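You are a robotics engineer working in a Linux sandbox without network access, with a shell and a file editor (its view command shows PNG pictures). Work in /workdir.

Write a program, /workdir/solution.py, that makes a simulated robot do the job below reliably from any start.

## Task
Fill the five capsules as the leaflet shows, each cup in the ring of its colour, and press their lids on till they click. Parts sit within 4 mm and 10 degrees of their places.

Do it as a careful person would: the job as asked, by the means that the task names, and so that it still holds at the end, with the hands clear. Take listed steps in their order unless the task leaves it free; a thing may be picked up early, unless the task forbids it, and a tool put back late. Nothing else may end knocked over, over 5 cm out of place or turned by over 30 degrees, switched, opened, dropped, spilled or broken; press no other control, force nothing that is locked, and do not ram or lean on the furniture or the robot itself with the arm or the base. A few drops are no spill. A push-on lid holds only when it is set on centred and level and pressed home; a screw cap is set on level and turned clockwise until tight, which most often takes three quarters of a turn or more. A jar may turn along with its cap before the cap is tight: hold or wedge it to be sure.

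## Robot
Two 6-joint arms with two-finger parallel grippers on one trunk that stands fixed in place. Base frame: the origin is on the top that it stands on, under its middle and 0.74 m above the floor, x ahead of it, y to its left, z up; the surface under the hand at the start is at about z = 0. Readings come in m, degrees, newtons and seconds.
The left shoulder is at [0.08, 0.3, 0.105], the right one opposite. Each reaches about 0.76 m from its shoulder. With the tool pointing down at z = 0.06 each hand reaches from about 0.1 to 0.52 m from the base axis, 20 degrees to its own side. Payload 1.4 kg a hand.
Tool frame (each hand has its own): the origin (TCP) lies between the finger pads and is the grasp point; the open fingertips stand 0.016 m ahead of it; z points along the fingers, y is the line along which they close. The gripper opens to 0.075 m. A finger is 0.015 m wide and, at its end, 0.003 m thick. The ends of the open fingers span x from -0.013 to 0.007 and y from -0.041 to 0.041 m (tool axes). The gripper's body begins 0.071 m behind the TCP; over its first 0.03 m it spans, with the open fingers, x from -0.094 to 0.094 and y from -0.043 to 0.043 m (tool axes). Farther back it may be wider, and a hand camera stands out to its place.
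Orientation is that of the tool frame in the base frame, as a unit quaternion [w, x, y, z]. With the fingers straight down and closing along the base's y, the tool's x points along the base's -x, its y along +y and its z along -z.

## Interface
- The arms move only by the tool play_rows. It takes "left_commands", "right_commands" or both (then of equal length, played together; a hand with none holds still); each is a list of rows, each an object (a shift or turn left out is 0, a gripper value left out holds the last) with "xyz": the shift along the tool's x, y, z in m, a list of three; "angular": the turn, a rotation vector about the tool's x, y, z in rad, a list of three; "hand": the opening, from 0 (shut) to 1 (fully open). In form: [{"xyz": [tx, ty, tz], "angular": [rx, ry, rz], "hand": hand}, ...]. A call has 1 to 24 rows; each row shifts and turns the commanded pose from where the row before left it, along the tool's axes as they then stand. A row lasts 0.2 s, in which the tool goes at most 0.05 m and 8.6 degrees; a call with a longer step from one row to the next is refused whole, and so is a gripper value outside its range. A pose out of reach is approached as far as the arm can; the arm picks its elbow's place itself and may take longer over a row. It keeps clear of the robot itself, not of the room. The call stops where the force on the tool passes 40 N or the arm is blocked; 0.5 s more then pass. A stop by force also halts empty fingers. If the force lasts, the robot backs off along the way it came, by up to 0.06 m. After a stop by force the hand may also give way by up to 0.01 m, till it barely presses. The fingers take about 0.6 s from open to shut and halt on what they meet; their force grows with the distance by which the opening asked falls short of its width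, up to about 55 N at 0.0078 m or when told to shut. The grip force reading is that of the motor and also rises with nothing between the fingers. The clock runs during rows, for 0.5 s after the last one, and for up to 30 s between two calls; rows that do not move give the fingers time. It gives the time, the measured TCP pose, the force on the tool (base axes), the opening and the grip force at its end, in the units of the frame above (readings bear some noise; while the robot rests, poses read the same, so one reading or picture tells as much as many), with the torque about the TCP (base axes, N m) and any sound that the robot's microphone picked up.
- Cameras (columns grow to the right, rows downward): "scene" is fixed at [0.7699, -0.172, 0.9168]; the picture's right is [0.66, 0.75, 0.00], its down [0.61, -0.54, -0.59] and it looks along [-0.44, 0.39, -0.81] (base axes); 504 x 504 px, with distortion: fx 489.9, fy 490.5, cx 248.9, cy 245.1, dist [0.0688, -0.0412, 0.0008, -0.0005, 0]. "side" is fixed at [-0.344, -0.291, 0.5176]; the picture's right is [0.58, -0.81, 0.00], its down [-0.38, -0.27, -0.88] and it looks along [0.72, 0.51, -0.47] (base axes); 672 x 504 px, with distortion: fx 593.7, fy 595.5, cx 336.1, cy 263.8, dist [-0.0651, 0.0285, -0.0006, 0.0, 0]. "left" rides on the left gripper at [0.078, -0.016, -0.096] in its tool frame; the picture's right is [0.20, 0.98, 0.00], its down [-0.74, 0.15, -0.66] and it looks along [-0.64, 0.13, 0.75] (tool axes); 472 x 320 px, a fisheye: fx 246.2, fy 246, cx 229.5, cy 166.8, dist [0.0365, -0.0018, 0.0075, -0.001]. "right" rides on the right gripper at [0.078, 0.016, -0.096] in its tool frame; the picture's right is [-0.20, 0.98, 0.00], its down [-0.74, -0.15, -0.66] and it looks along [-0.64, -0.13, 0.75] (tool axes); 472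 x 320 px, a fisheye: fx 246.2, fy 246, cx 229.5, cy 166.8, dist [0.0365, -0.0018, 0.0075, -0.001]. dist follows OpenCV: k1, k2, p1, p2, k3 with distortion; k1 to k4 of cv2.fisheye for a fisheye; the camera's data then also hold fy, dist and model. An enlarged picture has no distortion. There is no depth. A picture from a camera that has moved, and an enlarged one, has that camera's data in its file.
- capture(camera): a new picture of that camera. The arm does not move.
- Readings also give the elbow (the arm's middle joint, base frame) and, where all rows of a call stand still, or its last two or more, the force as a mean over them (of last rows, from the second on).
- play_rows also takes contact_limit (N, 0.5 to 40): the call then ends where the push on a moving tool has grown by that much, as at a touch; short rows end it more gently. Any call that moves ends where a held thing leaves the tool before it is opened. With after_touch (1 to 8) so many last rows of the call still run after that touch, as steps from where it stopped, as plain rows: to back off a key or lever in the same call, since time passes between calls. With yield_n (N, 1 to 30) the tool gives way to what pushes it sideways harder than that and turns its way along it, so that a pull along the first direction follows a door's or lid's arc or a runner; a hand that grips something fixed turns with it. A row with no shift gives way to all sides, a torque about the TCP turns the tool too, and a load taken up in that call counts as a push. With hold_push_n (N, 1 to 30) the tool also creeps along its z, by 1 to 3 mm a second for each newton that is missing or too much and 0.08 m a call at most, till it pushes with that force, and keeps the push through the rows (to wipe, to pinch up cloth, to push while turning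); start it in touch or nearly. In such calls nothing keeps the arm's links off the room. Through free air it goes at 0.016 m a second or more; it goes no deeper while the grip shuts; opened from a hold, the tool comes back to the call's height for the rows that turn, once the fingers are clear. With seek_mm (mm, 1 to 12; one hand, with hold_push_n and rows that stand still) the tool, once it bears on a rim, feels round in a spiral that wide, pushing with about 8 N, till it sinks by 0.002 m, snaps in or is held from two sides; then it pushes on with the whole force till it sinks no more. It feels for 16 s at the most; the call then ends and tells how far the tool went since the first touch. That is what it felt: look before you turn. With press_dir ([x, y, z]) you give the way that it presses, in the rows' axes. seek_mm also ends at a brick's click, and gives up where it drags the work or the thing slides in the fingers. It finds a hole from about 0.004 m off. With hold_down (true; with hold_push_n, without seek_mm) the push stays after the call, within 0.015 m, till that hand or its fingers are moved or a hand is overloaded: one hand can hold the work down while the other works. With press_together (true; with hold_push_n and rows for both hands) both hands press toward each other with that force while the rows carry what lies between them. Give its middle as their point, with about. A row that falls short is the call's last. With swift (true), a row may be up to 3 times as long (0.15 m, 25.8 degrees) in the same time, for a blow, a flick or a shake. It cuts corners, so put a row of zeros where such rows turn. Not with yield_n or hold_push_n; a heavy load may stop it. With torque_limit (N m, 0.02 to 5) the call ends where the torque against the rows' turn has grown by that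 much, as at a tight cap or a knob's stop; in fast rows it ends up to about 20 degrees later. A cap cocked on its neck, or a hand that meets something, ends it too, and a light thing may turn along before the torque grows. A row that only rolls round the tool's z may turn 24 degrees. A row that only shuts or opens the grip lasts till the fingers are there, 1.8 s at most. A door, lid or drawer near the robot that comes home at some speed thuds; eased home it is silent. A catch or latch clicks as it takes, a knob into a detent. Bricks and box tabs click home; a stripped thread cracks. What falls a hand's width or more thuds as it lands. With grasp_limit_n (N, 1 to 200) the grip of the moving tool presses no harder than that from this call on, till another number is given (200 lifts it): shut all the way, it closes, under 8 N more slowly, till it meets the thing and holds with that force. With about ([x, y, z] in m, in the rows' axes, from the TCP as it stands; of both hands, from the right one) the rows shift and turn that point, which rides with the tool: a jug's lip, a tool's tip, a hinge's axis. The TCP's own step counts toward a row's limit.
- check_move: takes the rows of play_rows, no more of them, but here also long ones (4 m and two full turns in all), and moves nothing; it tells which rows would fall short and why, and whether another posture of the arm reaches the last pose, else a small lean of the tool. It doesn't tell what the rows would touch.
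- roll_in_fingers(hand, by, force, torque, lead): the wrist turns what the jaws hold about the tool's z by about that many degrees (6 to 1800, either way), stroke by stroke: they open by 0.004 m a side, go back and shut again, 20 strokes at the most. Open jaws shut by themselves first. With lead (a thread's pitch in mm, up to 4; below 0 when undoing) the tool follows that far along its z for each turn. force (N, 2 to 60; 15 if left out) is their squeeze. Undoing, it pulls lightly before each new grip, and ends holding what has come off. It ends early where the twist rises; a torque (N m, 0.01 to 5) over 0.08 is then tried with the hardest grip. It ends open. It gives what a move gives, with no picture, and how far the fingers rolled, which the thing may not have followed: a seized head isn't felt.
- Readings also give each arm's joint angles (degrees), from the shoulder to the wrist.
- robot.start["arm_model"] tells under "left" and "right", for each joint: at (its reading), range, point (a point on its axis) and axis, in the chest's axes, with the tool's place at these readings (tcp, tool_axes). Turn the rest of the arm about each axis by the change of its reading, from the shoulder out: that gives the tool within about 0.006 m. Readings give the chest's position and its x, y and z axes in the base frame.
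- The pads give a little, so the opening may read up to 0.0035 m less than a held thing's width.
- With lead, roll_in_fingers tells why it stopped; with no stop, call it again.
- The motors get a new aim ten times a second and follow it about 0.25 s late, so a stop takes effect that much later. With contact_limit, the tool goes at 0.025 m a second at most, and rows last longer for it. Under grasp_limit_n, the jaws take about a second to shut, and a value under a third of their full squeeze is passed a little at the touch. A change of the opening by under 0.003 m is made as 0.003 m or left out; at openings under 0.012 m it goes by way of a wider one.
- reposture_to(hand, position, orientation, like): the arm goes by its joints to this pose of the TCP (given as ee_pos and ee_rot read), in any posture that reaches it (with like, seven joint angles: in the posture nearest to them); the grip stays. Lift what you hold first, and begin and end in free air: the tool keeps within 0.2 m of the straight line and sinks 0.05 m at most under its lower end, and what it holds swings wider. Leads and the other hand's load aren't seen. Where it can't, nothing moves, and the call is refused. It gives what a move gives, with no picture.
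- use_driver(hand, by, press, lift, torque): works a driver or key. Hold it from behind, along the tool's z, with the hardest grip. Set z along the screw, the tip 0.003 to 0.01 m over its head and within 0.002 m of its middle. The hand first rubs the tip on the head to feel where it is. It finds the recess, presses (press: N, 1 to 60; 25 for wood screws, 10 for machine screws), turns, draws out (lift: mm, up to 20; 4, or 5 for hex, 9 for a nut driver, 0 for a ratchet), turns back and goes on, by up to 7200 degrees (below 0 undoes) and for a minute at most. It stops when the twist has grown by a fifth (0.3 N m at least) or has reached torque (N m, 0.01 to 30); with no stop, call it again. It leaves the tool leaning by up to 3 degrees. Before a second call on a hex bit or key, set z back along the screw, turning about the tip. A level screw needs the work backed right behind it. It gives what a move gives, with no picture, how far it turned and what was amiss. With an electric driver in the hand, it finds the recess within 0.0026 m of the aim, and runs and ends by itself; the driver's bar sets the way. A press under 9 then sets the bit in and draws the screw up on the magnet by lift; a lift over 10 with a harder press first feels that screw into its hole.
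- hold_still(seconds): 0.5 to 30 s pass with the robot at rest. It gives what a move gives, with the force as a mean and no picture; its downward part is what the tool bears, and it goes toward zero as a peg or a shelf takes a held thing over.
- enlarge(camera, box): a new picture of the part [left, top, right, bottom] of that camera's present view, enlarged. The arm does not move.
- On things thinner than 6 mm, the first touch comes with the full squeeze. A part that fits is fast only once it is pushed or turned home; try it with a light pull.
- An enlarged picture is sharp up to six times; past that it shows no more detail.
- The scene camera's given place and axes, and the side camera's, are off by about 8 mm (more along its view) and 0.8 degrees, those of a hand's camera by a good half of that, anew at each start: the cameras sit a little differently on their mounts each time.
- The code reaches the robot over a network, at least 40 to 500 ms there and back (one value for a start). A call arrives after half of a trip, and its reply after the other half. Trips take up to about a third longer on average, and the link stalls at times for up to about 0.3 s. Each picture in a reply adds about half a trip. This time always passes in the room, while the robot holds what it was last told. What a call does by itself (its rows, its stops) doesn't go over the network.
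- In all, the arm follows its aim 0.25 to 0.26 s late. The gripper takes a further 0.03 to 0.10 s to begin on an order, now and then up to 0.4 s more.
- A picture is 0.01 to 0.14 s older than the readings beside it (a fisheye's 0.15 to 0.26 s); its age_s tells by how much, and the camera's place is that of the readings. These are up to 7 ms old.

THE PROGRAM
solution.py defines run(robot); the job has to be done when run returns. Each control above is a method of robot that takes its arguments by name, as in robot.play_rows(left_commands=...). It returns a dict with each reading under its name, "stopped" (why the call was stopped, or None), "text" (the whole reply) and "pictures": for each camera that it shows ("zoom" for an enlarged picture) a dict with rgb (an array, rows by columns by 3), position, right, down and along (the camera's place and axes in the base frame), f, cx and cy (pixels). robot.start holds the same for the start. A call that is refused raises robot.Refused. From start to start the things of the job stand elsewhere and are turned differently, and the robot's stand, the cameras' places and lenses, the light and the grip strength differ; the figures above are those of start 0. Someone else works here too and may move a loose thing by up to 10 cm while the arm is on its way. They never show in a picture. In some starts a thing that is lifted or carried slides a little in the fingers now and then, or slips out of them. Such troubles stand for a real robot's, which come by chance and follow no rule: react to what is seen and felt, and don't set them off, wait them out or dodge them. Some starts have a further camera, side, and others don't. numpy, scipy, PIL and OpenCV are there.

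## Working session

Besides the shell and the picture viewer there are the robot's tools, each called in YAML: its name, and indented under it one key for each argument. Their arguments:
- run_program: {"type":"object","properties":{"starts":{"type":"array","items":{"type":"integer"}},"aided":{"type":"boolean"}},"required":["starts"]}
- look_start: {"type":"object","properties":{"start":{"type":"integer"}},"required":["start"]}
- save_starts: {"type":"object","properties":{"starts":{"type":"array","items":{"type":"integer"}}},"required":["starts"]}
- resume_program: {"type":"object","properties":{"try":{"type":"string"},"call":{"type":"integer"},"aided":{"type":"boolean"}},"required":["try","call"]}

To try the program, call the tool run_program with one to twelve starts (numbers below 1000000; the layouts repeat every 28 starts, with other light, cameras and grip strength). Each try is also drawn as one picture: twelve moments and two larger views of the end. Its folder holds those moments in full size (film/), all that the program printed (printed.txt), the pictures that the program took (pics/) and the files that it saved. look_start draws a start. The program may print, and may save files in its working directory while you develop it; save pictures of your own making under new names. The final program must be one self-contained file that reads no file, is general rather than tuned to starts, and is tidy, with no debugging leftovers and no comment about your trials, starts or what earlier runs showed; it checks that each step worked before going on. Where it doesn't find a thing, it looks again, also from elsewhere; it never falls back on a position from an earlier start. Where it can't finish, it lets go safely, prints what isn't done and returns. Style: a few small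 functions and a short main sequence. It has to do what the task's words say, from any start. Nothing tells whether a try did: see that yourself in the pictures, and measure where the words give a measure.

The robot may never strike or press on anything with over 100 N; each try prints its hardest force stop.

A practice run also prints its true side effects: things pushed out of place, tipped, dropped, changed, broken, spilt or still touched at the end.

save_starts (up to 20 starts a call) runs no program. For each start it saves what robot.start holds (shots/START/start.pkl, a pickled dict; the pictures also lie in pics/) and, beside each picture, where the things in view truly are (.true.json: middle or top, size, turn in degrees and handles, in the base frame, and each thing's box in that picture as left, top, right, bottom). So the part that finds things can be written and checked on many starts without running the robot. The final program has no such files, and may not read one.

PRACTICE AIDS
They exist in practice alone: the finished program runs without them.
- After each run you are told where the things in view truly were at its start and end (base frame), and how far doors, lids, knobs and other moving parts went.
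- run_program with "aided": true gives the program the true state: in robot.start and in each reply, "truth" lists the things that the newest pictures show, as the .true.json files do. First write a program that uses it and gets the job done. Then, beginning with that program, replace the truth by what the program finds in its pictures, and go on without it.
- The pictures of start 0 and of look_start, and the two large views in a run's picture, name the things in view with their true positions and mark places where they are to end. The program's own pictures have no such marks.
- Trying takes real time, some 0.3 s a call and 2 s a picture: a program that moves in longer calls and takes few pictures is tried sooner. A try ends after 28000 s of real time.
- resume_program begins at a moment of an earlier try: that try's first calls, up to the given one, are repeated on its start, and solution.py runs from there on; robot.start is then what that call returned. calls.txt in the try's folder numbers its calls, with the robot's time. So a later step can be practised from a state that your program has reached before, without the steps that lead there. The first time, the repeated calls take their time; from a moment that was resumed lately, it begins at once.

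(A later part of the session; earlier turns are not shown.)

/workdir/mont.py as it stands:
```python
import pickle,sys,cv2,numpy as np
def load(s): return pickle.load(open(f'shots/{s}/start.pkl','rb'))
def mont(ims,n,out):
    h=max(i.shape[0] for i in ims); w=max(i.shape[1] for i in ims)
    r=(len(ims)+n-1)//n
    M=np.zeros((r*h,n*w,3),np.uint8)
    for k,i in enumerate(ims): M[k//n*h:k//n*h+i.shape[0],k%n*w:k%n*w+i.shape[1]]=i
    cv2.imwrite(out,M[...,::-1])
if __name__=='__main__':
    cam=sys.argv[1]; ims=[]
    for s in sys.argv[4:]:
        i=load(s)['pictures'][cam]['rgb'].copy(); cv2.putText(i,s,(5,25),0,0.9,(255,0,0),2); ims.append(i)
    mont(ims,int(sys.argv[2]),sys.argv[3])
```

View /workdir/v/a.png

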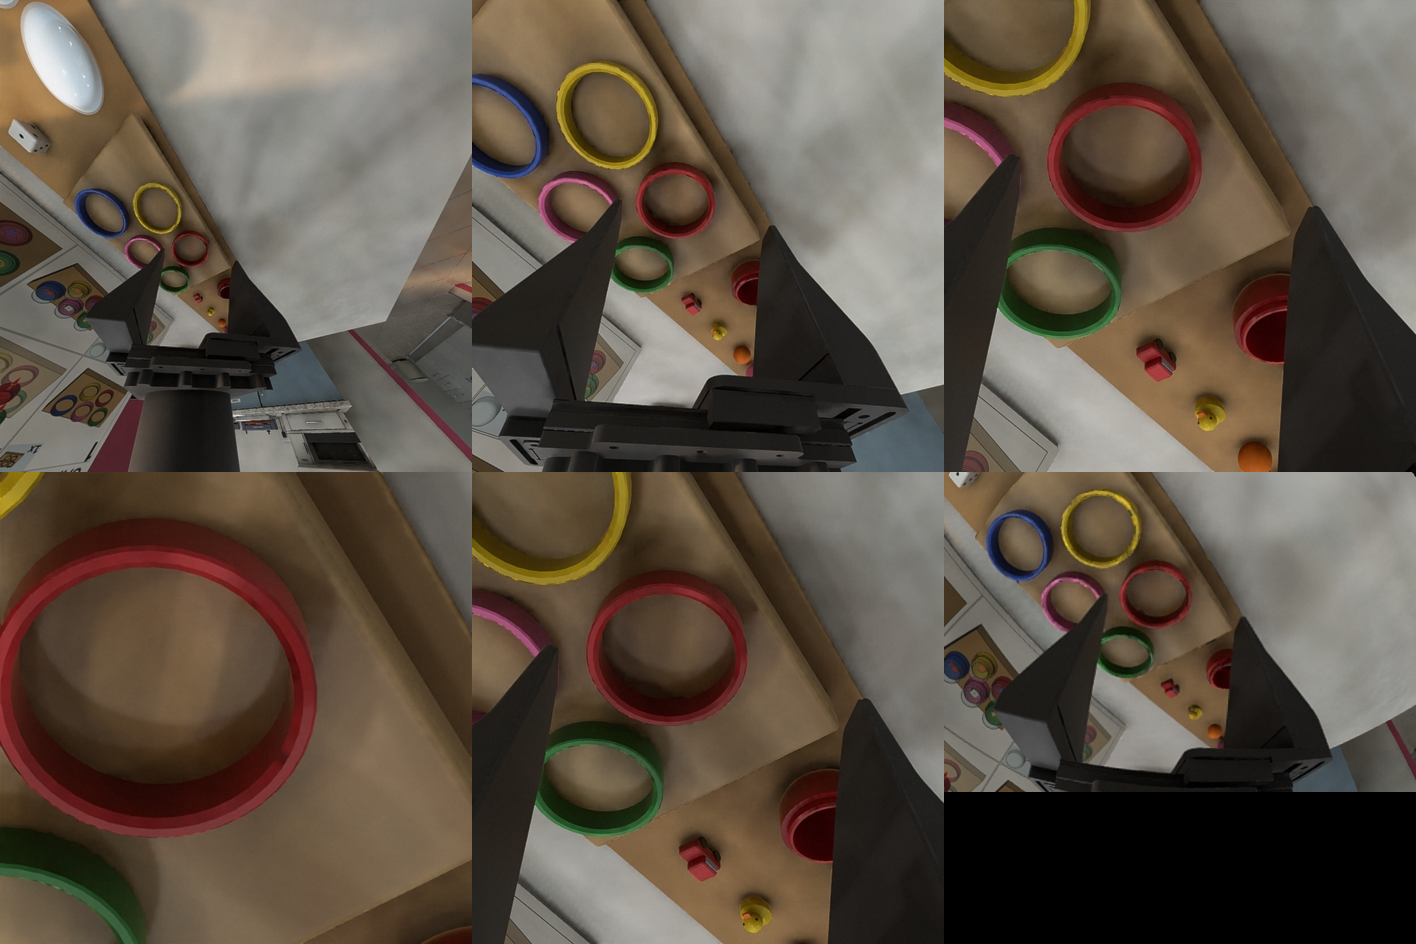

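View /workdir/v/b.png

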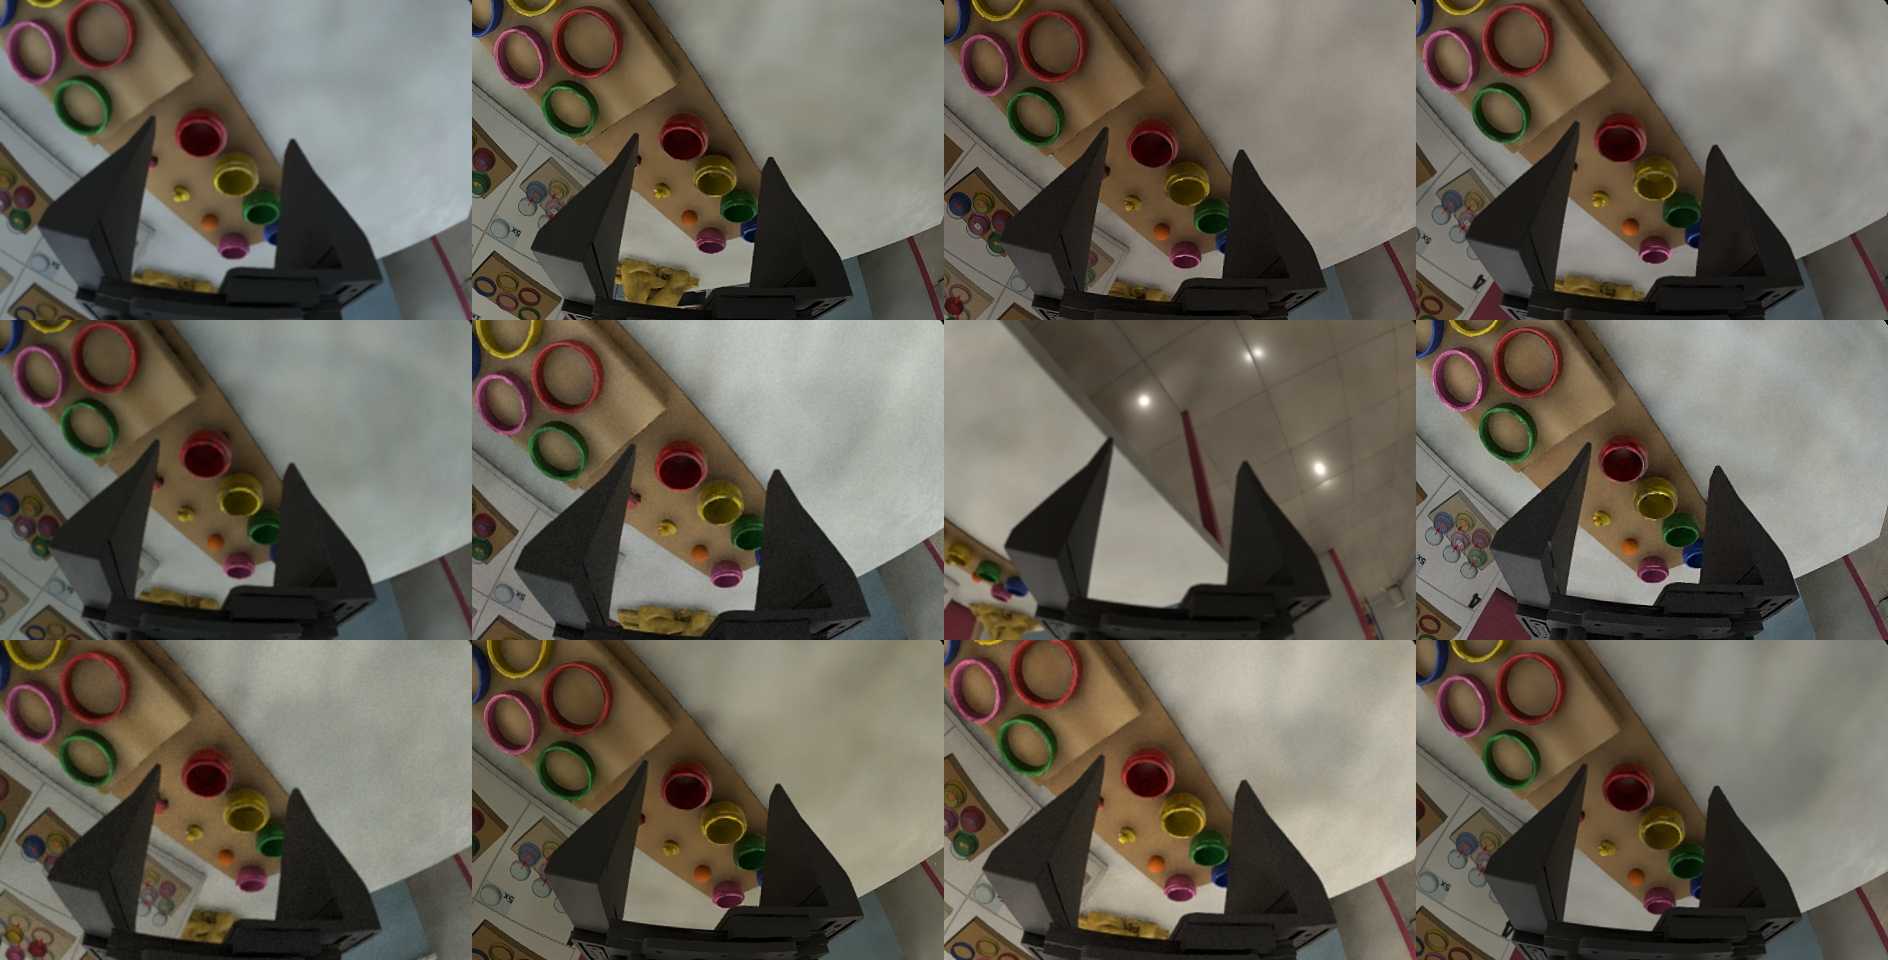

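```bash
cd /workdir; cat > lib0.py <<'E'
import numpy as np, time, pickle
from scipy.spatial.transform import Rotation as Rot
def rv(v): return Rot.from_rotvec(v).as_matrix()
def logr(R): return Rot.from_matrix(R).as_rotvec()
def T_(R,p):
    T=np.eye(4);T[:3,:3]=R;T[:3,3]=p;return T
def read_pose(r,h='left'):
    q=r[h+'_ee_rot']; return T_(Rot.from_quat([q[1],q[2],q[3],q[0]]).as_matrix(),r[h+'_ee_pos'])
def tool_rot(heading,tilt=0,tilt_dir=None):
    """heading: direction of -x tool (deg); tilt outward along tilt_dir"""
    h=np.radians(heading); d=h if tilt_dir is None else np.radians(tilt_dir)
    R=rv([0,0,h])@np.diag([-1.,1,-1])
    return rv(np.radians(tilt)*np.array([np.sin(d),-np.cos(d),0]))@R
J=[0,1,3,4,5,6]
class Kin:
    def __init__(s,start,h):
        m=start['arm_model'][h]; c=np.array(start['chest position'])
        s.at=np.radians(np.array(m['at'])[J]); s.lim=np.radians(np.array(m['range'])[J])
        s.pt=np.array(m['point'])[J]+c; s.ax=np.array(m['axis'])[J]; s.ax/=np.linalg.norm(s.ax,axis=1)[:,None]
        s.M=T_(Rot.from_matrix(np.array(m['tool_axes']).T).as_matrix(),np.array(m['tcp'])+c)
    def fk(s,q,jac=False):
        T=np.eye(4);A=[];P=[]
        for a,p,d in zip(s.ax,s.pt,q-s.at):
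            A.append(T[:3,:3]@a);P.append(T[:3,:3]@p+T[:3,3])
            R=rv(a*d);T=T@T_(R,p-R@p)
        T=T@s.M
        if not jac: return T
        A=np.array(A);return T,np.vstack([np.cross(A,T[:3,3]-np.array(P)).T,A.T])
    def ik(s,T,q=None):
        q=(s.at if q is None else q).copy()
        for _ in range(60):
            F,Jm=s.fk(q,True); e=np.r_[T[:3,3]-F[:3,3],0.2*logr(T[:3,:3]@F[:3,:3].T)]
            if np.linalg.norm(e)<1e-6: break
            Jm[3:]*=0.2
            d=np.linalg.solve(Jm.T@Jm+1e-5*np.eye(6),Jm.T@e); d*=min(1,0.3/np.abs(d).max())
            q=np.clip(q+d,s.lim[:,0],s.lim[:,1])
        return q,np.linalg.norm(e)
class Arm:
    def __init__(s,robot,h='left'):
        s.robot=robot;s.h=h;s.r=robot.start;s.cmd=read_pose(s.r,h)
    def rows_to(s,T,step=0.03,astep=7,frm=None):
        F=s.cmd if frm is None else frm
        d=T[:3,3]-F[:3,3];w=logr(F[:3,:3].T@T[:3,:3])
        n=max(1,int(np.ceil(max(np.linalg.norm(d)/step,np.degrees(np.linalg.norm(w))/astep))))
        return [{'xyz':list((F[:3,:3]@rv(w*i/n)).T@d/n),'angular':list(w/n)} for i in range(n)]
    def play(s,rows,**k):
        for i in range(0,len(rows),24):
            s.r=s.robot.play_rows(**{s.h+'_commands':rows[i:i+24]},**k)
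            if s.r['stopped']: print('STOP',s.r['stopped'])
        return s.r
    def go(s,*Ts,hand=None,step=0.03,still=2,**k):
        rows=[]
        for T in Ts:
            rows+=s.rows_to(T,step);s.cmd=T
        if hand is not None: rows[0]['hand']=hand
        return s.play(rows+[{'xyz':[0,0,0]}]*still,**k)
    def hand(s,v,**k): return s.play([{'hand':v},{},{}],**k)
    @property
    def pose(s): return read_pose(s.r,s.h)
E
python3 - <<'E'
from lib0 import *
d=pickle.load(open('shots/4/start.pkl','rb'));K=Kin(d,'left')
np.set_printoptions(precision=4,suppress=True,linewidth=150)
print(K.fk(np.radians([17.3, 17.8, 87.3, 76.0, 88.5, 17.1])))
print(K.fk(np.radians([24.1, 20.7, 73.9, 84.6, 88.8, 23.4])))
objs={'pink':(.637,.357),'blue':(.583,.411),'green':(.54,.367),'yellow':(.496,.323),'red':(.452,.279),'ball':(.593,.313),'duck':(.549,.269),'car':(.506,.226),'hold':(.368,.141),'die':(.284,.004),'star':(.241,-.041),'l0':(.152,-.128),'l1':(.098,-.074),'l4':(.23,.057)}
for n,p in objs.items():
    az=np.degrees(np.arctan2(p[1]-.3,p[0]-.06))
    for hd in (az,-45):
      out=[]
      for z in (0.022,0.06,0.1):
        for tilt in range(0,60,1):
            q,e=K.ik(T_(tool_rot(hd,tilt,az),[*p,z]))
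            if e<1e-4 and np.degrees(q[2])>20: break
        out.append((tilt,np.degrees(q).round().astype(int).tolist()))
      print(n,round(az),round(hd),out)
E
```

```text
[[-0.9997  0.0031 -0.0261  0.3472]
 [ 0.0036  0.9998 -0.0192  0.1924]
 [ 0.026  -0.0193 -0.9995  0.1114]
 [ 0.      0.      0.      1.    ]]
[[-0.9999  0.0125  0.0042  0.3484]
 [ 0.0124  0.9996 -0.0247  0.148 ]
 [-0.0046 -0.0247 -0.9997  0.1517]
 [ 0.      0.      0.      1.    ]]
pink 6 6 [(27, [-6, 66, 27, 60, 90, 0]), (30, [-6, 62, 28, 60, 90, 0]), (33, [-6, 61, 20, 65, 90, 0])]
pink 6 -45 [(23, [-2, 69, 22, 66, 91, -47]), (26, [-2, 64, 23, 66, 92, -47]), (30, [-2, 59, 26, 65, 92, -47])]
blue 12 12 [(17, [-12, 65, 28, 70, 90, 0]), (20, [-12, 61, 27, 72, 90, 0]), (24, [-12, 57, 27, 72, 90, 0])]
blue 12 -45 [(12, [-8, 67, 24, 77, 91, -53]), (15, [-8, 64, 23, 79, 91, -53]), (19, [-8, 59, 22, 79, 91, -53])]
green 8 8 [(5, [-8, 66, 26, 83, 90, 0]), (8, [-8, 63, 22, 87, 90, 0]), (13, [-8, 56, 27, 84, 90, 0])]
green 8 -45 [(1, [-4, 66, 27, 87, 90, -49]), (5, [-4, 59, 30, 85, 90, -49]), (9, [-4, 56, 28, 88, 91, -49])]
yellow 3 3 [(0, [-3, 52, 53, 75, 90, 0]), (0, [-3, 53, 42, 85, 90, 0]), (4, [-3, 49, 39, 87, 90, 0])]
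yellow 3 -45 [(0, [1, 48, 60, 72, 90, -44]), (0, [1, 48, 52, 80, 90, -44]), (2, [1, 47, 44, 87, 90, -44])]
red -3 -3 [(0, [3, 40, 75, 66, 90, 0]), (0, [3, 39, 68, 74, 90, 0]), (0, [3, 39, 58, 83, 90, 0])]
red -3 -45 [(0, [7, 37, 79, 64, 90, -38]), (0, [7, 36, 72, 72, 90, -38]), (0, [7, 36, 63, 81, 90, -38])]
ball 1 1 [(16, [-1, 68, 22, 74, 90, 0]), (19, [-1, 65, 20, 76, 90, 0]), (24, [-1, 55, 29, 71, 90, 0])]
ball 1 -45 [(13, [2, 68, 23, 76, 91, -43]), (16, [2, 64, 21, 79, 91, -43]), (20, [2, 60, 21, 79, 91, -43])]
duck -4 -4 [(6, [4, 67, 24, 83, 90, 0]), (10, [4, 60, 29, 82, 90, 0]), (14, [4, 56, 26, 84, 90, 0])]
duck -4 -45 [(4, [7, 65, 28, 83, 90, -38]), (7, [7, 62, 25, 86, 90, -38]), (12, [7, 55, 29, 84, 91, -38])]
car -9 -9 [(0, [9, 58, 41, 80, 90, 0]), (2, [9, 57, 35, 86, 90, 0]), (7, [9, 51, 36, 86, 90, 0])]
car -9 -45 [(0, [12, 55, 47, 78, 90, -33]), (1, [12, 55, 39, 85, 90, -33]), (5, [13, 51, 36, 88, 90, -33])]
hold -27 -27 [(0, [27, 29, 91, 59, 90, 0]), (0, [27, 27, 85, 67, 90, 0]), (0, [27, 27, 77, 76, 90, 0])]
hold -27 -45 [(0, [29, 29, 92, 59, 90, -16]), (0, [29, 27, 86, 67, 90, -16]), (0, [29, 26, 78, 76, 90, -16])]
die -53 -53 [(0, [53, 35, 83, 63, 90, 0]), (0, [53, 33, 77, 70, 90, 0]), (0, [53, 33, 68, 79, 90, 0])]
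die -53 -45 [(0, [52, 35, 83, 62, 90, 7]), (0, [52, 33, 77, 70, 90, 7]), (0, [52, 33, 68, 79, 90, 7])]
star -62 -62 [(0, [62, 38, 77, 65, 90, 0]), (0, [62, 37, 71, 73, 90, 0]), (0, [62, 37, 61, 82, 90, 0])]
star -62 -45 [(0, [60, 38, 78, 64, 90, 15]), (0, [60, 36, 71, 72, 90, 15]), (0, [60, 37, 62, 81, 90, 15])]
l0 -78 -78 [(0, [78, 53, 52, 75, 90, 0]), (0, [78, 54, 41, 85, 90, 0]), (4, [78, 50, 38, 88, 90, 0])]
l0 -78 -45 [(0, [75, 50, 56, 74, 90, 30]), (0, [75, 51, 46, 83, 90, 30]), (3, [75, 49, 41, 88, 90, 30])]
l1 -84 -84 [(0, [84, 36, 81, 63, 90, 0]), (0, [84, 34, 75, 71, 90, 0]), (0, [84, 34, 66, 80, 90, 0])]
l1 -84 -45 [(0, [80, 34, 84, 62, 90, 35]), (0, [80, 32, 78, 70, 90, 35]), (0, [80, 32, 70, 79, 90, 35])]
l4 -55 -55 [(0, [55, 19, 106, 55, 90, 0]), (0, [55, 17, 101, 63, 90, 0]), (0, [55, 15, 93, 72, 90, 0])]
l4 -55 -45 [(0, [54, 19, 106, 55, 90, 9]), (0, [54, 16, 101, 63, 90, 9]), (0, [54, 15, 93, 72, 90, 9])]
```

```bash
cd /workdir; cat >> lib0.py <<'E'
import cv2
def project_cam(c,P):
    A=np.array([c['right'],c['down'],c['along']]);X=(np.atleast_2d(P)-c['position'])@A.T
    if c.get('model')=='fisheye':
        r=np.hypot(X[:,0],X[:,1])+1e-12;th=np.arctan2(r,X[:,2]);k=c['dist']
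        s=th*(1+k[0]*th**2+k[1]*th**4+k[2]*th**6+k[3]*th**8)/r
        x,y=X[:,0]*s,X[:,1]*s
    else:
        x,y=X[:,0]/X[:,2],X[:,1]/X[:,2]
        if 'dist' in c:
            k=c['dist'];r2=x*x+y*y;s=1+k[0]*r2+k[1]*r2**2+k[4]*r2**3
            x,y=x*s+2*k[2]*x*y+k[3]*(r2+2*x*x),y*s+k[2]*(r2+2*y*y)+2*k[3]*x*y
    return np.c_[c['f']*x+c['cx'],c.get('fy',c['f'])*y+c['cy']]
E
cat > m1.py <<'E'
def run(robot):
    A=Arm(robot);log=[]
    def snap(tag,cam,box):
        r=robot.enlarge(camera=cam,box=[int(b) for b in box]);log.append((tag,r['pictures']['zoom'],{k:v for k,v in A.r.items() if k not in('pictures','text')}))
    def fixed(tag,cam,P,h):
        u,v=project_cam(robot.start['pictures'][cam],P)[0];snap(tag,cam,[u-h,v-h*.75,u+h,v+h*.75])
    P=np.array([0.33,0.45,0.10])
    for hd in (-35,55):
        A.go(T_(tool_rot(hd),P));A.go(T_(tool_rot(hd),P))
        fixed('g','side',P+[0,0,0.03],56); fixed('g','side',P+[0,0,0.07],110)
    A.go(T_(tool_rot(10),[0.33,0.45,0.06]))
    for o in (1,0.66,0.33,0):
        A.hand(o); snap('f','left',[116,40,356,280])
    snap('f','left',[186,100,276,190])
    A.hand(1)
    for (x,y,z,hd,t) in [(.50,.32,.10,0,8),(.52,.30,.07,-20,20),(.45,.28,.06,-45,0),(.47,.23,.06,-20,5),(.368,.141,.13,-30,0),(.368,.141,.10,-45,0),(.36,.141,.09,-45,20),(.28,.0,.10,-45,0),(.28,.0,.06,-45,0),(.24,-.04,.06,-60,0),(.19,.01,.07,-45,0),(.15,-.06,.10,-60,0)]:
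        A.go(T_(tool_rot(hd,t),[x,y,max(z,0.10)]),T_(tool_rot(hd,t),[x,y,z]),still=4)
        snap('w','left',[76,0,396,320]); snap('n','left',[150,20,310,180])
        A.go(T_(tool_rot(hd,t),[x,y,0.11]))
    pickle.dump(log,open('log.pkl','wb'))
E
cat lib0.py m1.py > solution.py
```

```text
(no output)
```

run_program:
  starts: [21]

```text
start 21: the program ran to its end; ended at 85 s after 67 calls; force stops 0; side effects: none; picture: runs/005_start21/film.png
truly, at the start (base frame, m): capsule holder middle [0.368, 0.141, 0.024], turned -135.0 degrees; green capsule cup middle [0.54, 0.367, 0.021], turned -135.0 degrees; toy duck middle [0.549, 0.269, 0.017], turned -135.0 degrees; pink capsule cup middle [0.637, 0.357, 0.021], turned -135.0 degrees; toy die middle [0.284, 0.004, 0.015], turned -135.0 degrees; blue capsule cup middle [0.583, 0.411, 0.021], turned -135.0 degrees; toy car middle [0.506, 0.226, 0.014], turned -135.0 degrees; red capsule cup middle [0.452, 0.279, 0.021], turned -135.0 degrees; star eraser middle [0.241, -0.041, 0.014], turned -135.0 degrees; yellow capsule cup middle [0.496, 0.323, 0.021], turned -135.0 degrees; bouncy ball middle [0.593, 0.313, 0.017], turned -135.0 degrees; clear capsule lid middle [0.152, -0.128, 0.019], turned -135.0 degrees; clear capsule lid middle [0.23, 0.057, 0.019], turned -135.0 degrees; clear capsule lid middle [0.186, 0.013, 0.019], turned -135.0 degrees; clear capsule lid middle [0.142, -0.03, 0.019], turned -135.0 degrees; clear capsule lid middle [0.098, -0.074, 0.019], turned -135.0 degrees
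truly, at the end (base frame, m): capsule holder middle [0.368, 0.141, 0.024], turned -135.0 degrees; green capsule cup middle [0.54, 0.367, 0.021], turned -135.0 degrees; toy duck middle [0.549, 0.269, 0.017], turned -135.0 degrees; pink capsule cup middle [0.637, 0.357, 0.021], turned -135.0 degrees; toy die middle [0.284, 0.004, 0.015], turned -135.0 degrees; blue capsule cup middle [0.583, 0.411, 0.021], turned -135.0 degrees; toy car middle [0.506, 0.226, 0.014], turned -135.0 degrees; red capsule cup middle [0.452, 0.279, 0.021], turned -135.0 degrees; star eraser middle [0.241, -0.041, 0.014], turned -135.0 degrees; yellow capsule cup middle [0.496, 0.323, 0.021], turned -135.0 degrees; bouncy ball middle [0.593, 0.313, 0.017], turned -135.0 degrees; clear capsule lid middle [0.152, -0.128, 0.019], turned -135.0 degrees; clear capsule lid middle [0.23, 0.057, 0.019], turned -135.0 degrees; clear capsule lid middle [0.186, 0.013, 0.019], turned -135.0 degrees; clear capsule lid middle [0.142, -0.03, 0.019], turned -135.0 degrees; clear capsule lid middle [0.098, -0.074, 0.019], turned -135.0 degrees
```

```bash
cd /workdir; ls runs/005_start21 . ; python3 - <<'E'
import cv2,glob,pickle
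from mont import mont
L=pickle.load(open('runs/005_start21/log.pkl','rb'))
mont([p['rgb'] for t,p,r in L if t=='g'],2,'v/a.png')
mont([p['rgb'] for t,p,r in L if t=='f'],3,'v/b.png')
mont([p['rgb'] for t,p,r in L if t=='w'],4,'v/c.png')
mont([p['rgb'] for t,p,r in L if t=='n'],4,'v/d.png')
E
```

```text
.:
lib0.py
m1.py
mont.py
pics
runs
shots
solution.py
start0
v

runs/005_start21:
calls.txt
film
film.png
log.pkl
pics
printed.txt
solution.py
```

View /workdir/v/a.png

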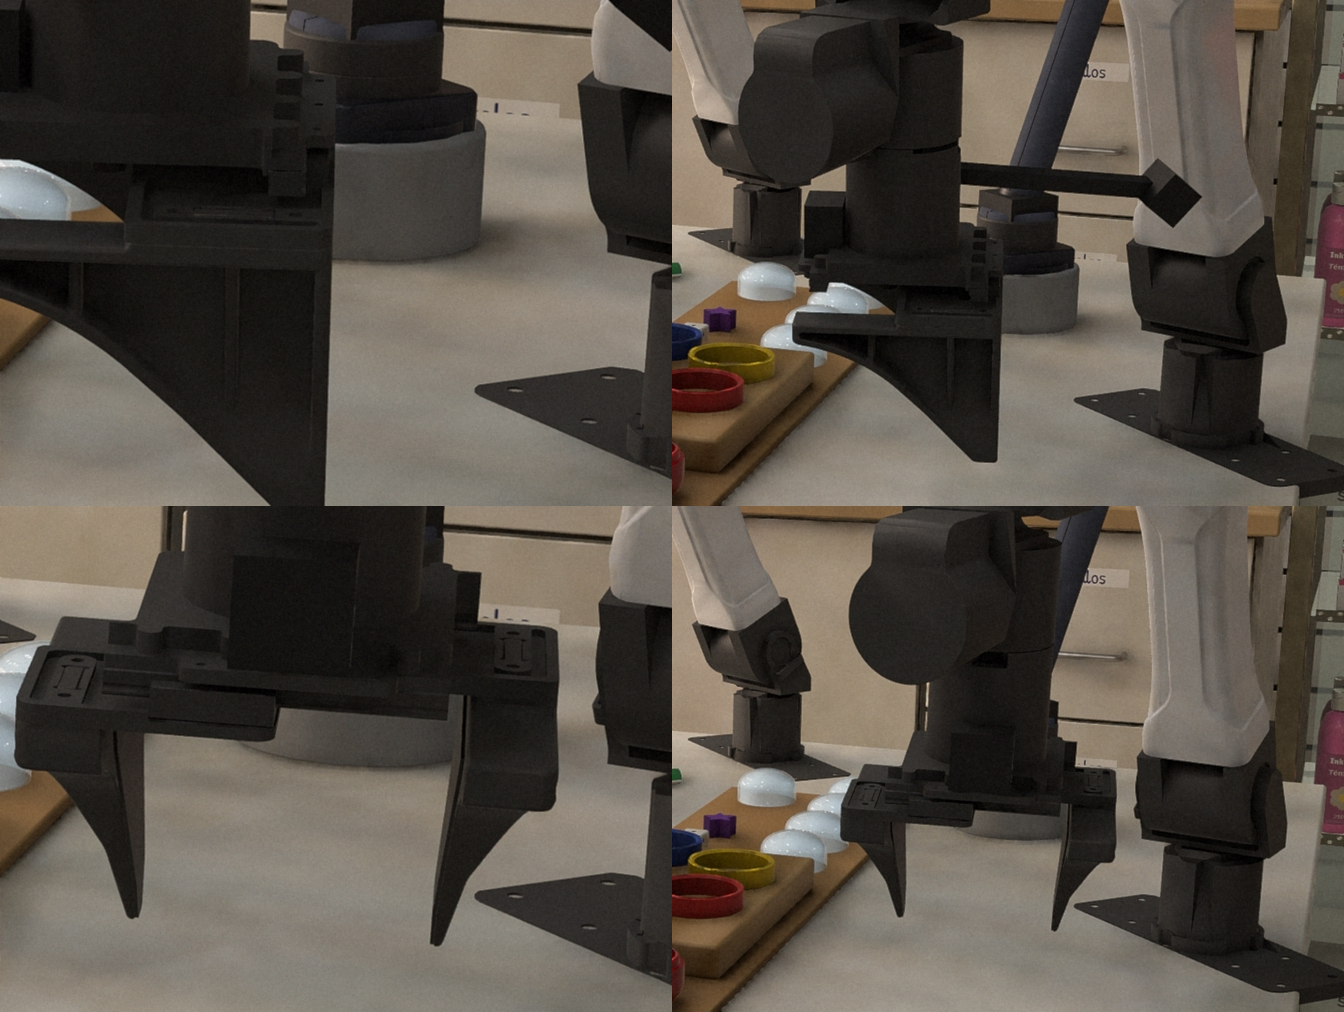

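View /workdir/v/b.png

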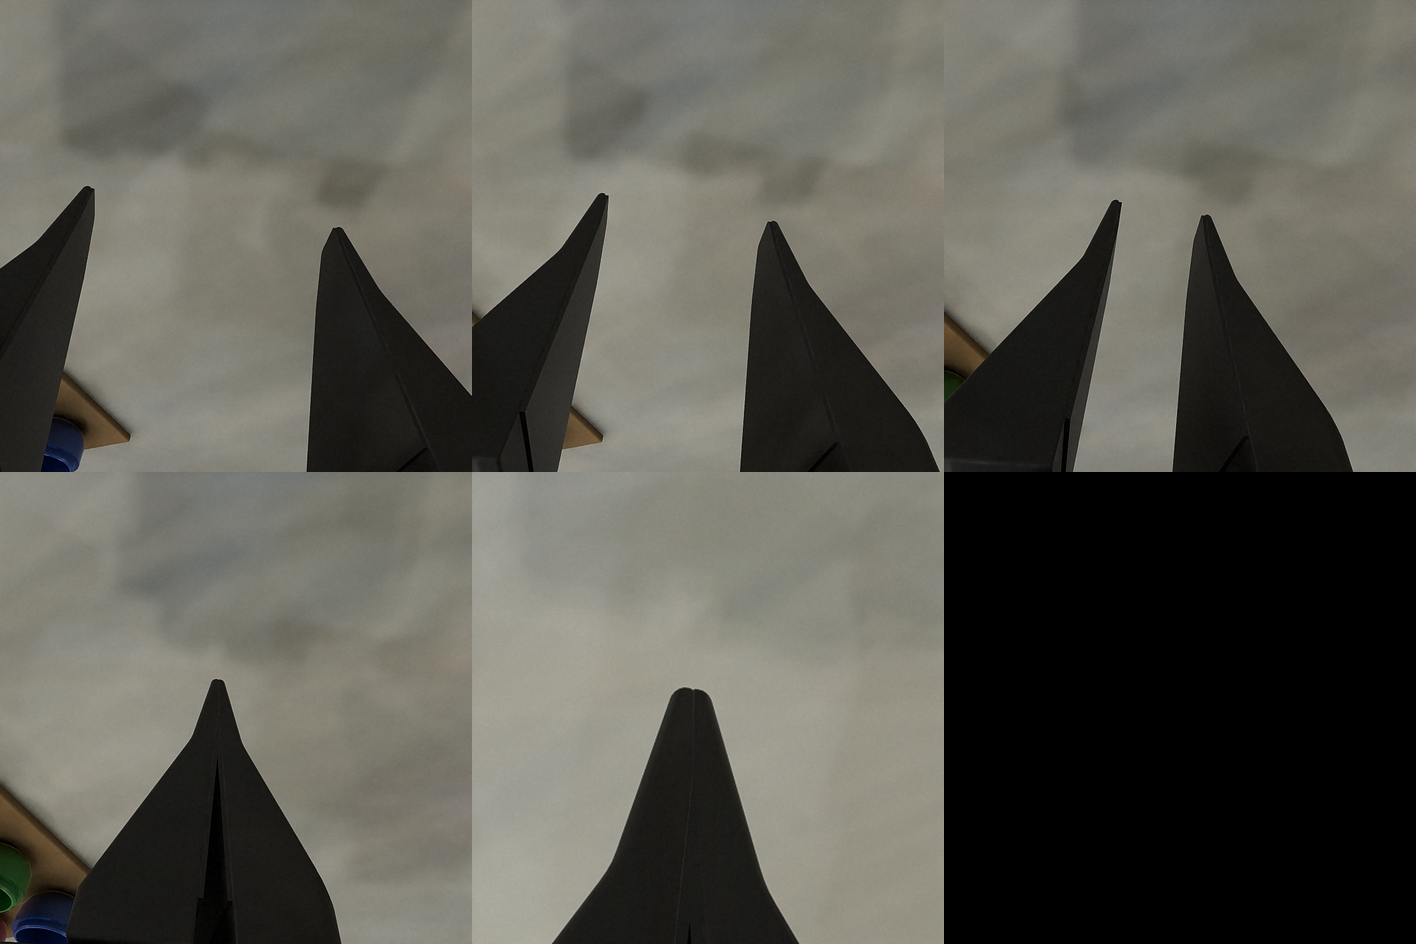

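View /workdir/v/d.png

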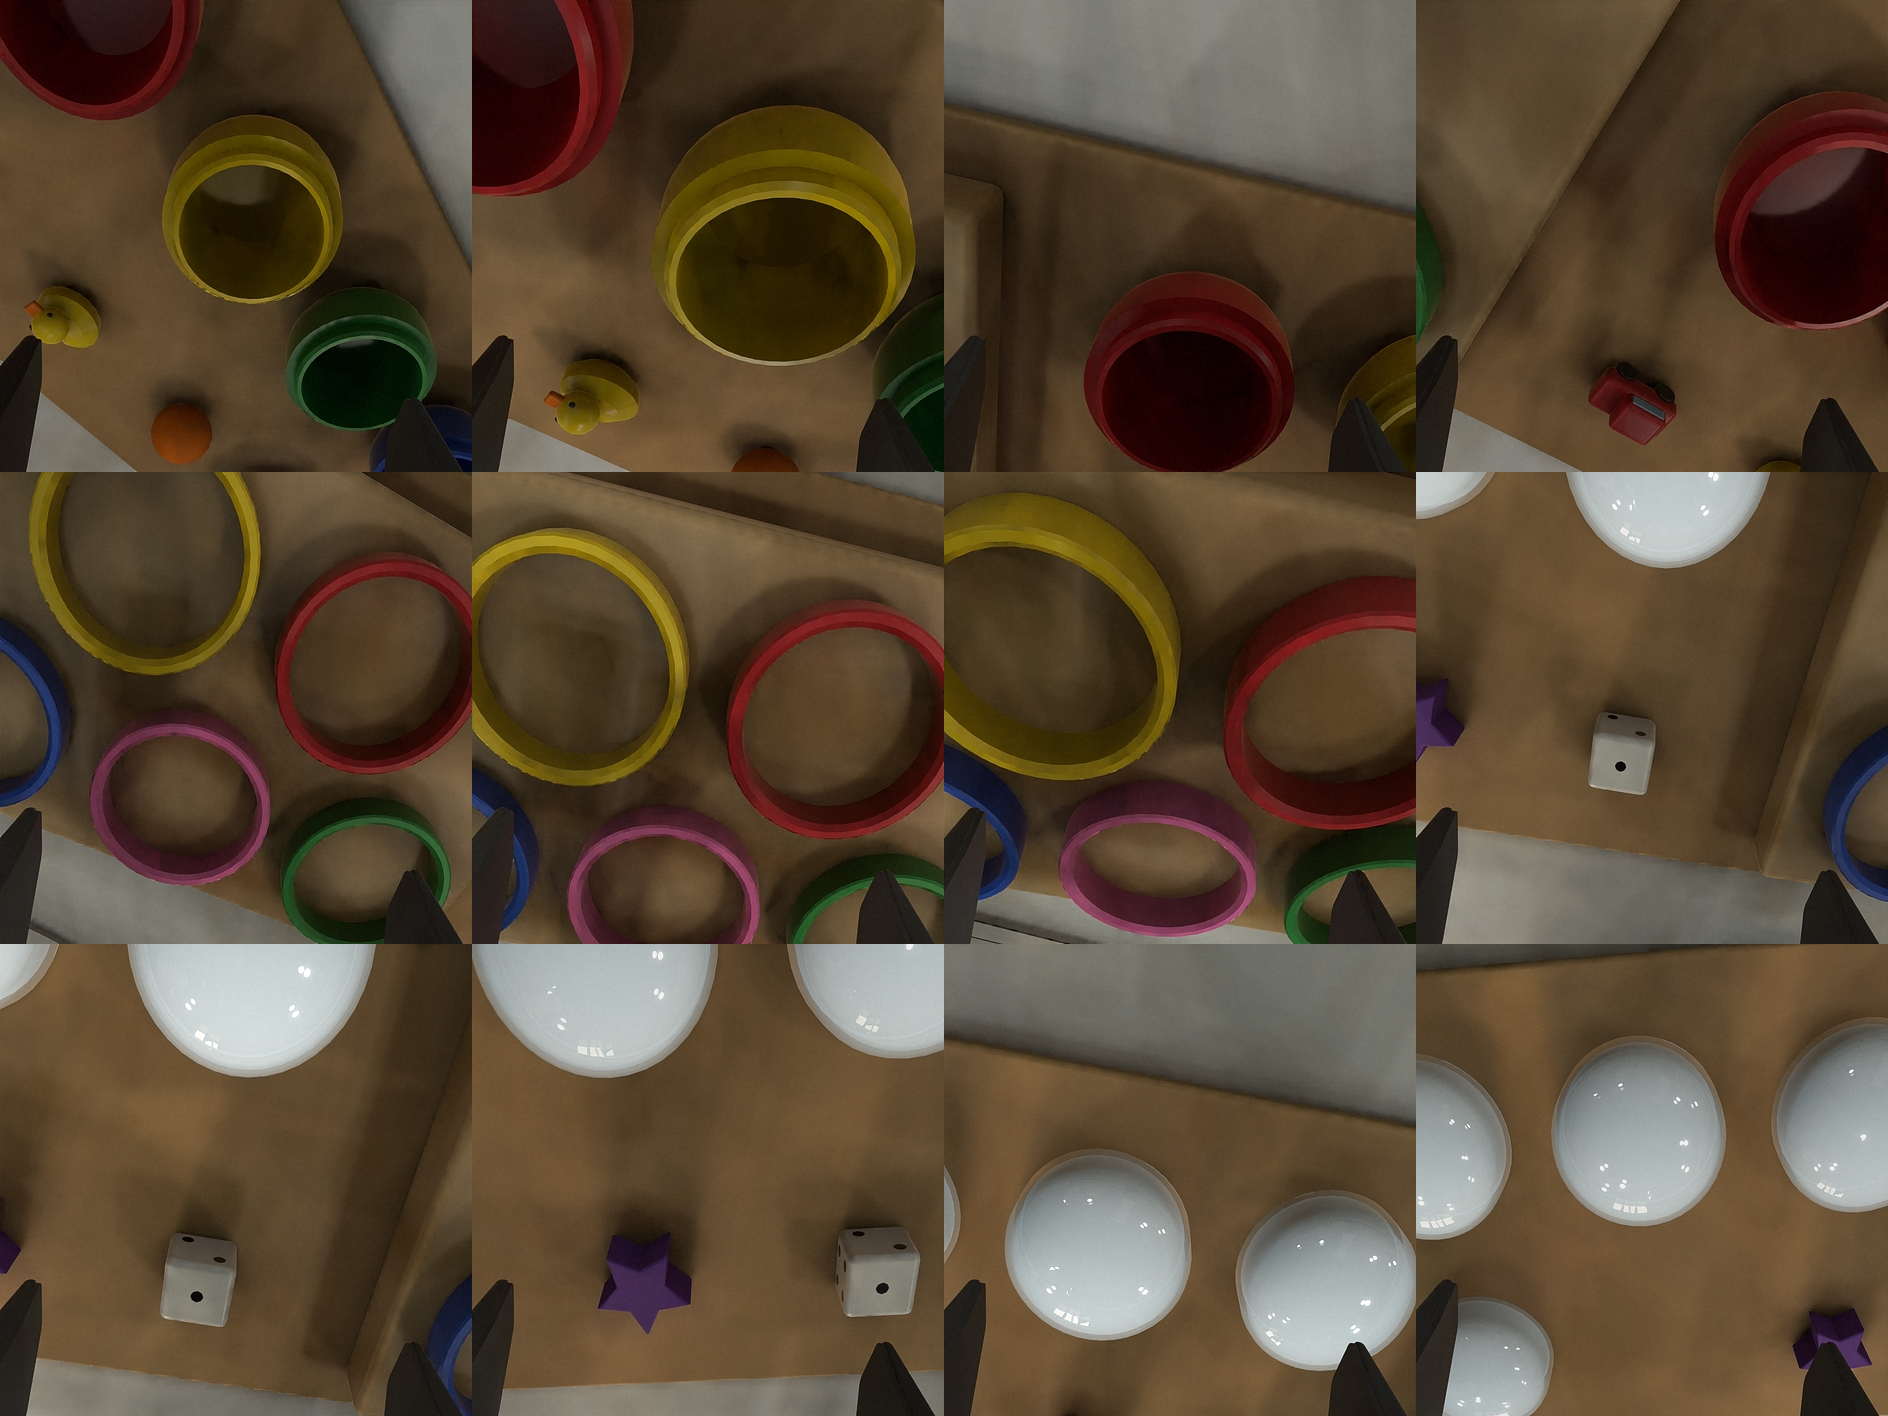

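```bash
cd /workdir; cat > m1.py <<'E'
def run(robot):
    A=Arm(robot);log=[]
    def snap(tag,cam,box):
        r=robot.enlarge(camera=cam,box=[int(round(b)) for b in box]);log.append((tag,r['pictures']['zoom'],{k:v for k,v in A.r.items() if k not in('pictures','text')}))
    def at(tag,P,h):
        c=dict(robot.start['pictures']['left']);D=A.pose@np.linalg.inv(read_pose(robot.start))
        c['position']=D[:3,:3]@c['position']+D[:3,3]
        for k in('right','down','along'):c[k]=D[:3,:3]@c[k]
        u,v=project_cam(c,P)[0];u=np.clip(u,h,472-h);v=np.clip(v,h,320-h);snap(tag,'left',[u-h,v-h,u+h,v+h])
    def go(x,y,z,hd,t):
        A.go(T_(tool_rot(hd,t),[x,y,max(z,0.10)]),T_(tool_rot(hd,t),[x,y,z]),still=4)
    def up():
        T=A.cmd.copy();T[2,3]=0.11;A.go(T)
    go(.46,.36,.035,-40,35); snap('w','left',[76,0,396,320]);at('n',[.496,.323,.02],65);up()
    go(.33,.19,.065,-45,40); snap('w','left',[76,0,396,320]);at('n',[.37,.19,.03],75);up()
    go(.20,.10,.04,-50,35); snap('w','left',[76,0,396,320]);at('n',[.23,.057,.02],65);at('n',[.284,.004,.015],40);up()
    go(.25,-.02,.05,-50,20); snap('w','left',[76,0,396,320]);at('n',[.241,-.041,.015],40);up()
    go(.52,.24,.05,-45,25); snap('w','left',[76,0,396,320]);at('n',[.506,.226,.015],40);at('n',[.549,.269,.015],40);up()
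    go(.53,.28,.10,-5,10); snap('w','left',[76,0,396,320]);at('n',[.452,.279,.015],70);at('n',[.506,.226,.015],40);at('n',[.549,.269,.015],40);up()
    go(.60,.31,.07,0,25); snap('w','left',[76,0,396,320]);at('n',[.549,.269,.015],40);at('n',[.593,.313,.015],40);up()
    go(.33,.45,.1,-35,0)
    c=robot.start['pictures']['side'];u,v=project_cam(c,[.33,.45,.1])[0];snap('g','side',[u-56,v-42,u+56,v+42])
    u,v=project_cam(c,[.583,.39,.02])[0];snap('g','side',[u-56,v-42,u+56,v+42])
    pickle.dump(log,open('log.pkl','wb'))
E
cat lib0.py m1.py > solution.py
```

```text
(no output)
```

run_program:
  starts: [21]

```text
start 21: the program ran to its end; ended at 49 s after 36 calls; force stops 0; side effects: none; picture: runs/006_start21/film.png
truly, at the start (base frame, m): capsule holder middle [0.368, 0.141, 0.024], turned -135.0 degrees; green capsule cup middle [0.54, 0.367, 0.021], turned -135.0 degrees; toy duck middle [0.549, 0.269, 0.017], turned -135.0 degrees; pink capsule cup middle [0.637, 0.357, 0.021], turned -135.0 degrees; toy die middle [0.284, 0.004, 0.015], turned -135.0 degrees; blue capsule cup middle [0.583, 0.411, 0.021], turned -135.0 degrees; toy car middle [0.506, 0.226, 0.014], turned -135.0 degrees; red capsule cup middle [0.452, 0.279, 0.021], turned -135.0 degrees; star eraser middle [0.241, -0.041, 0.014], turned -135.0 degrees; yellow capsule cup middle [0.496, 0.323, 0.021], turned -135.0 degrees; bouncy ball middle [0.593, 0.313, 0.017], turned -135.0 degrees; clear capsule lid middle [0.152, -0.128, 0.019], turned -135.0 degrees; clear capsule lid middle [0.23, 0.057, 0.019], turned -135.0 degrees; clear capsule lid middle [0.186, 0.013, 0.019], turned -135.0 degrees; clear capsule lid middle [0.142, -0.03, 0.019], turned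 -135.0 degrees; clear capsule lid middle [0.098, -0.074, 0.019], turned -135.0 degrees
truly, at the end (base frame, m): capsule holder middle [0.368, 0.141, 0.024], turned -135.0 degrees; green capsule cup middle [0.54, 0.367, 0.021], turned -135.0 degrees; toy duck middle [0.549, 0.269, 0.017], turned -135.0 degrees; pink capsule cup middle [0.637, 0.357, 0.021], turned -135.0 degrees; toy die middle [0.284, 0.004, 0.015], turned -135.0 degrees; blue capsule cup middle [0.583, 0.411, 0.021], turned -135.0 degrees; toy car middle [0.506, 0.226, 0.014], turned -135.0 degrees; red capsule cup middle [0.452, 0.279, 0.021], turned -135.0 degrees; star eraser middle [0.241, -0.041, 0.014], turned -135.0 degrees; yellow capsule cup middle [0.496, 0.323, 0.021], turned -135.0 degrees; bouncy ball middle [0.593, 0.313, 0.017], turned -135.0 degrees; clear capsule lid middle [0.152, -0.128, 0.019], turned -135.0 degrees; clear capsule lid middle [0.248, 0.033, 0.019], turned -136.0 degrees; clear capsule lid middle [0.186, 0.013, 0.019], turned -135.0 degrees; clear capsule lid middle [0.142, -0.03, 0.019], turned -135.0 degrees; clear capsule lid middle [0.098, -0.074, 0.019], turned -135.0 degrees
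```

```bash
cd /workdir; python3 - <<'E'
import cv2,glob,pickle,numpy as np
from mont import mont
L=pickle.load(open('runs/006_start21/log.pkl','rb'))
g=lambda i:(255*(i/255.)**0.65).astype(np.uint8)
mont([g(p['rgb']) for t,p,r in L if t=='g'],2,'v/a.png')
mont([g(p['rgb']) for t,p,r in L if t=='n'],4,'v/d.png')
E
```

```text
(no output)
```

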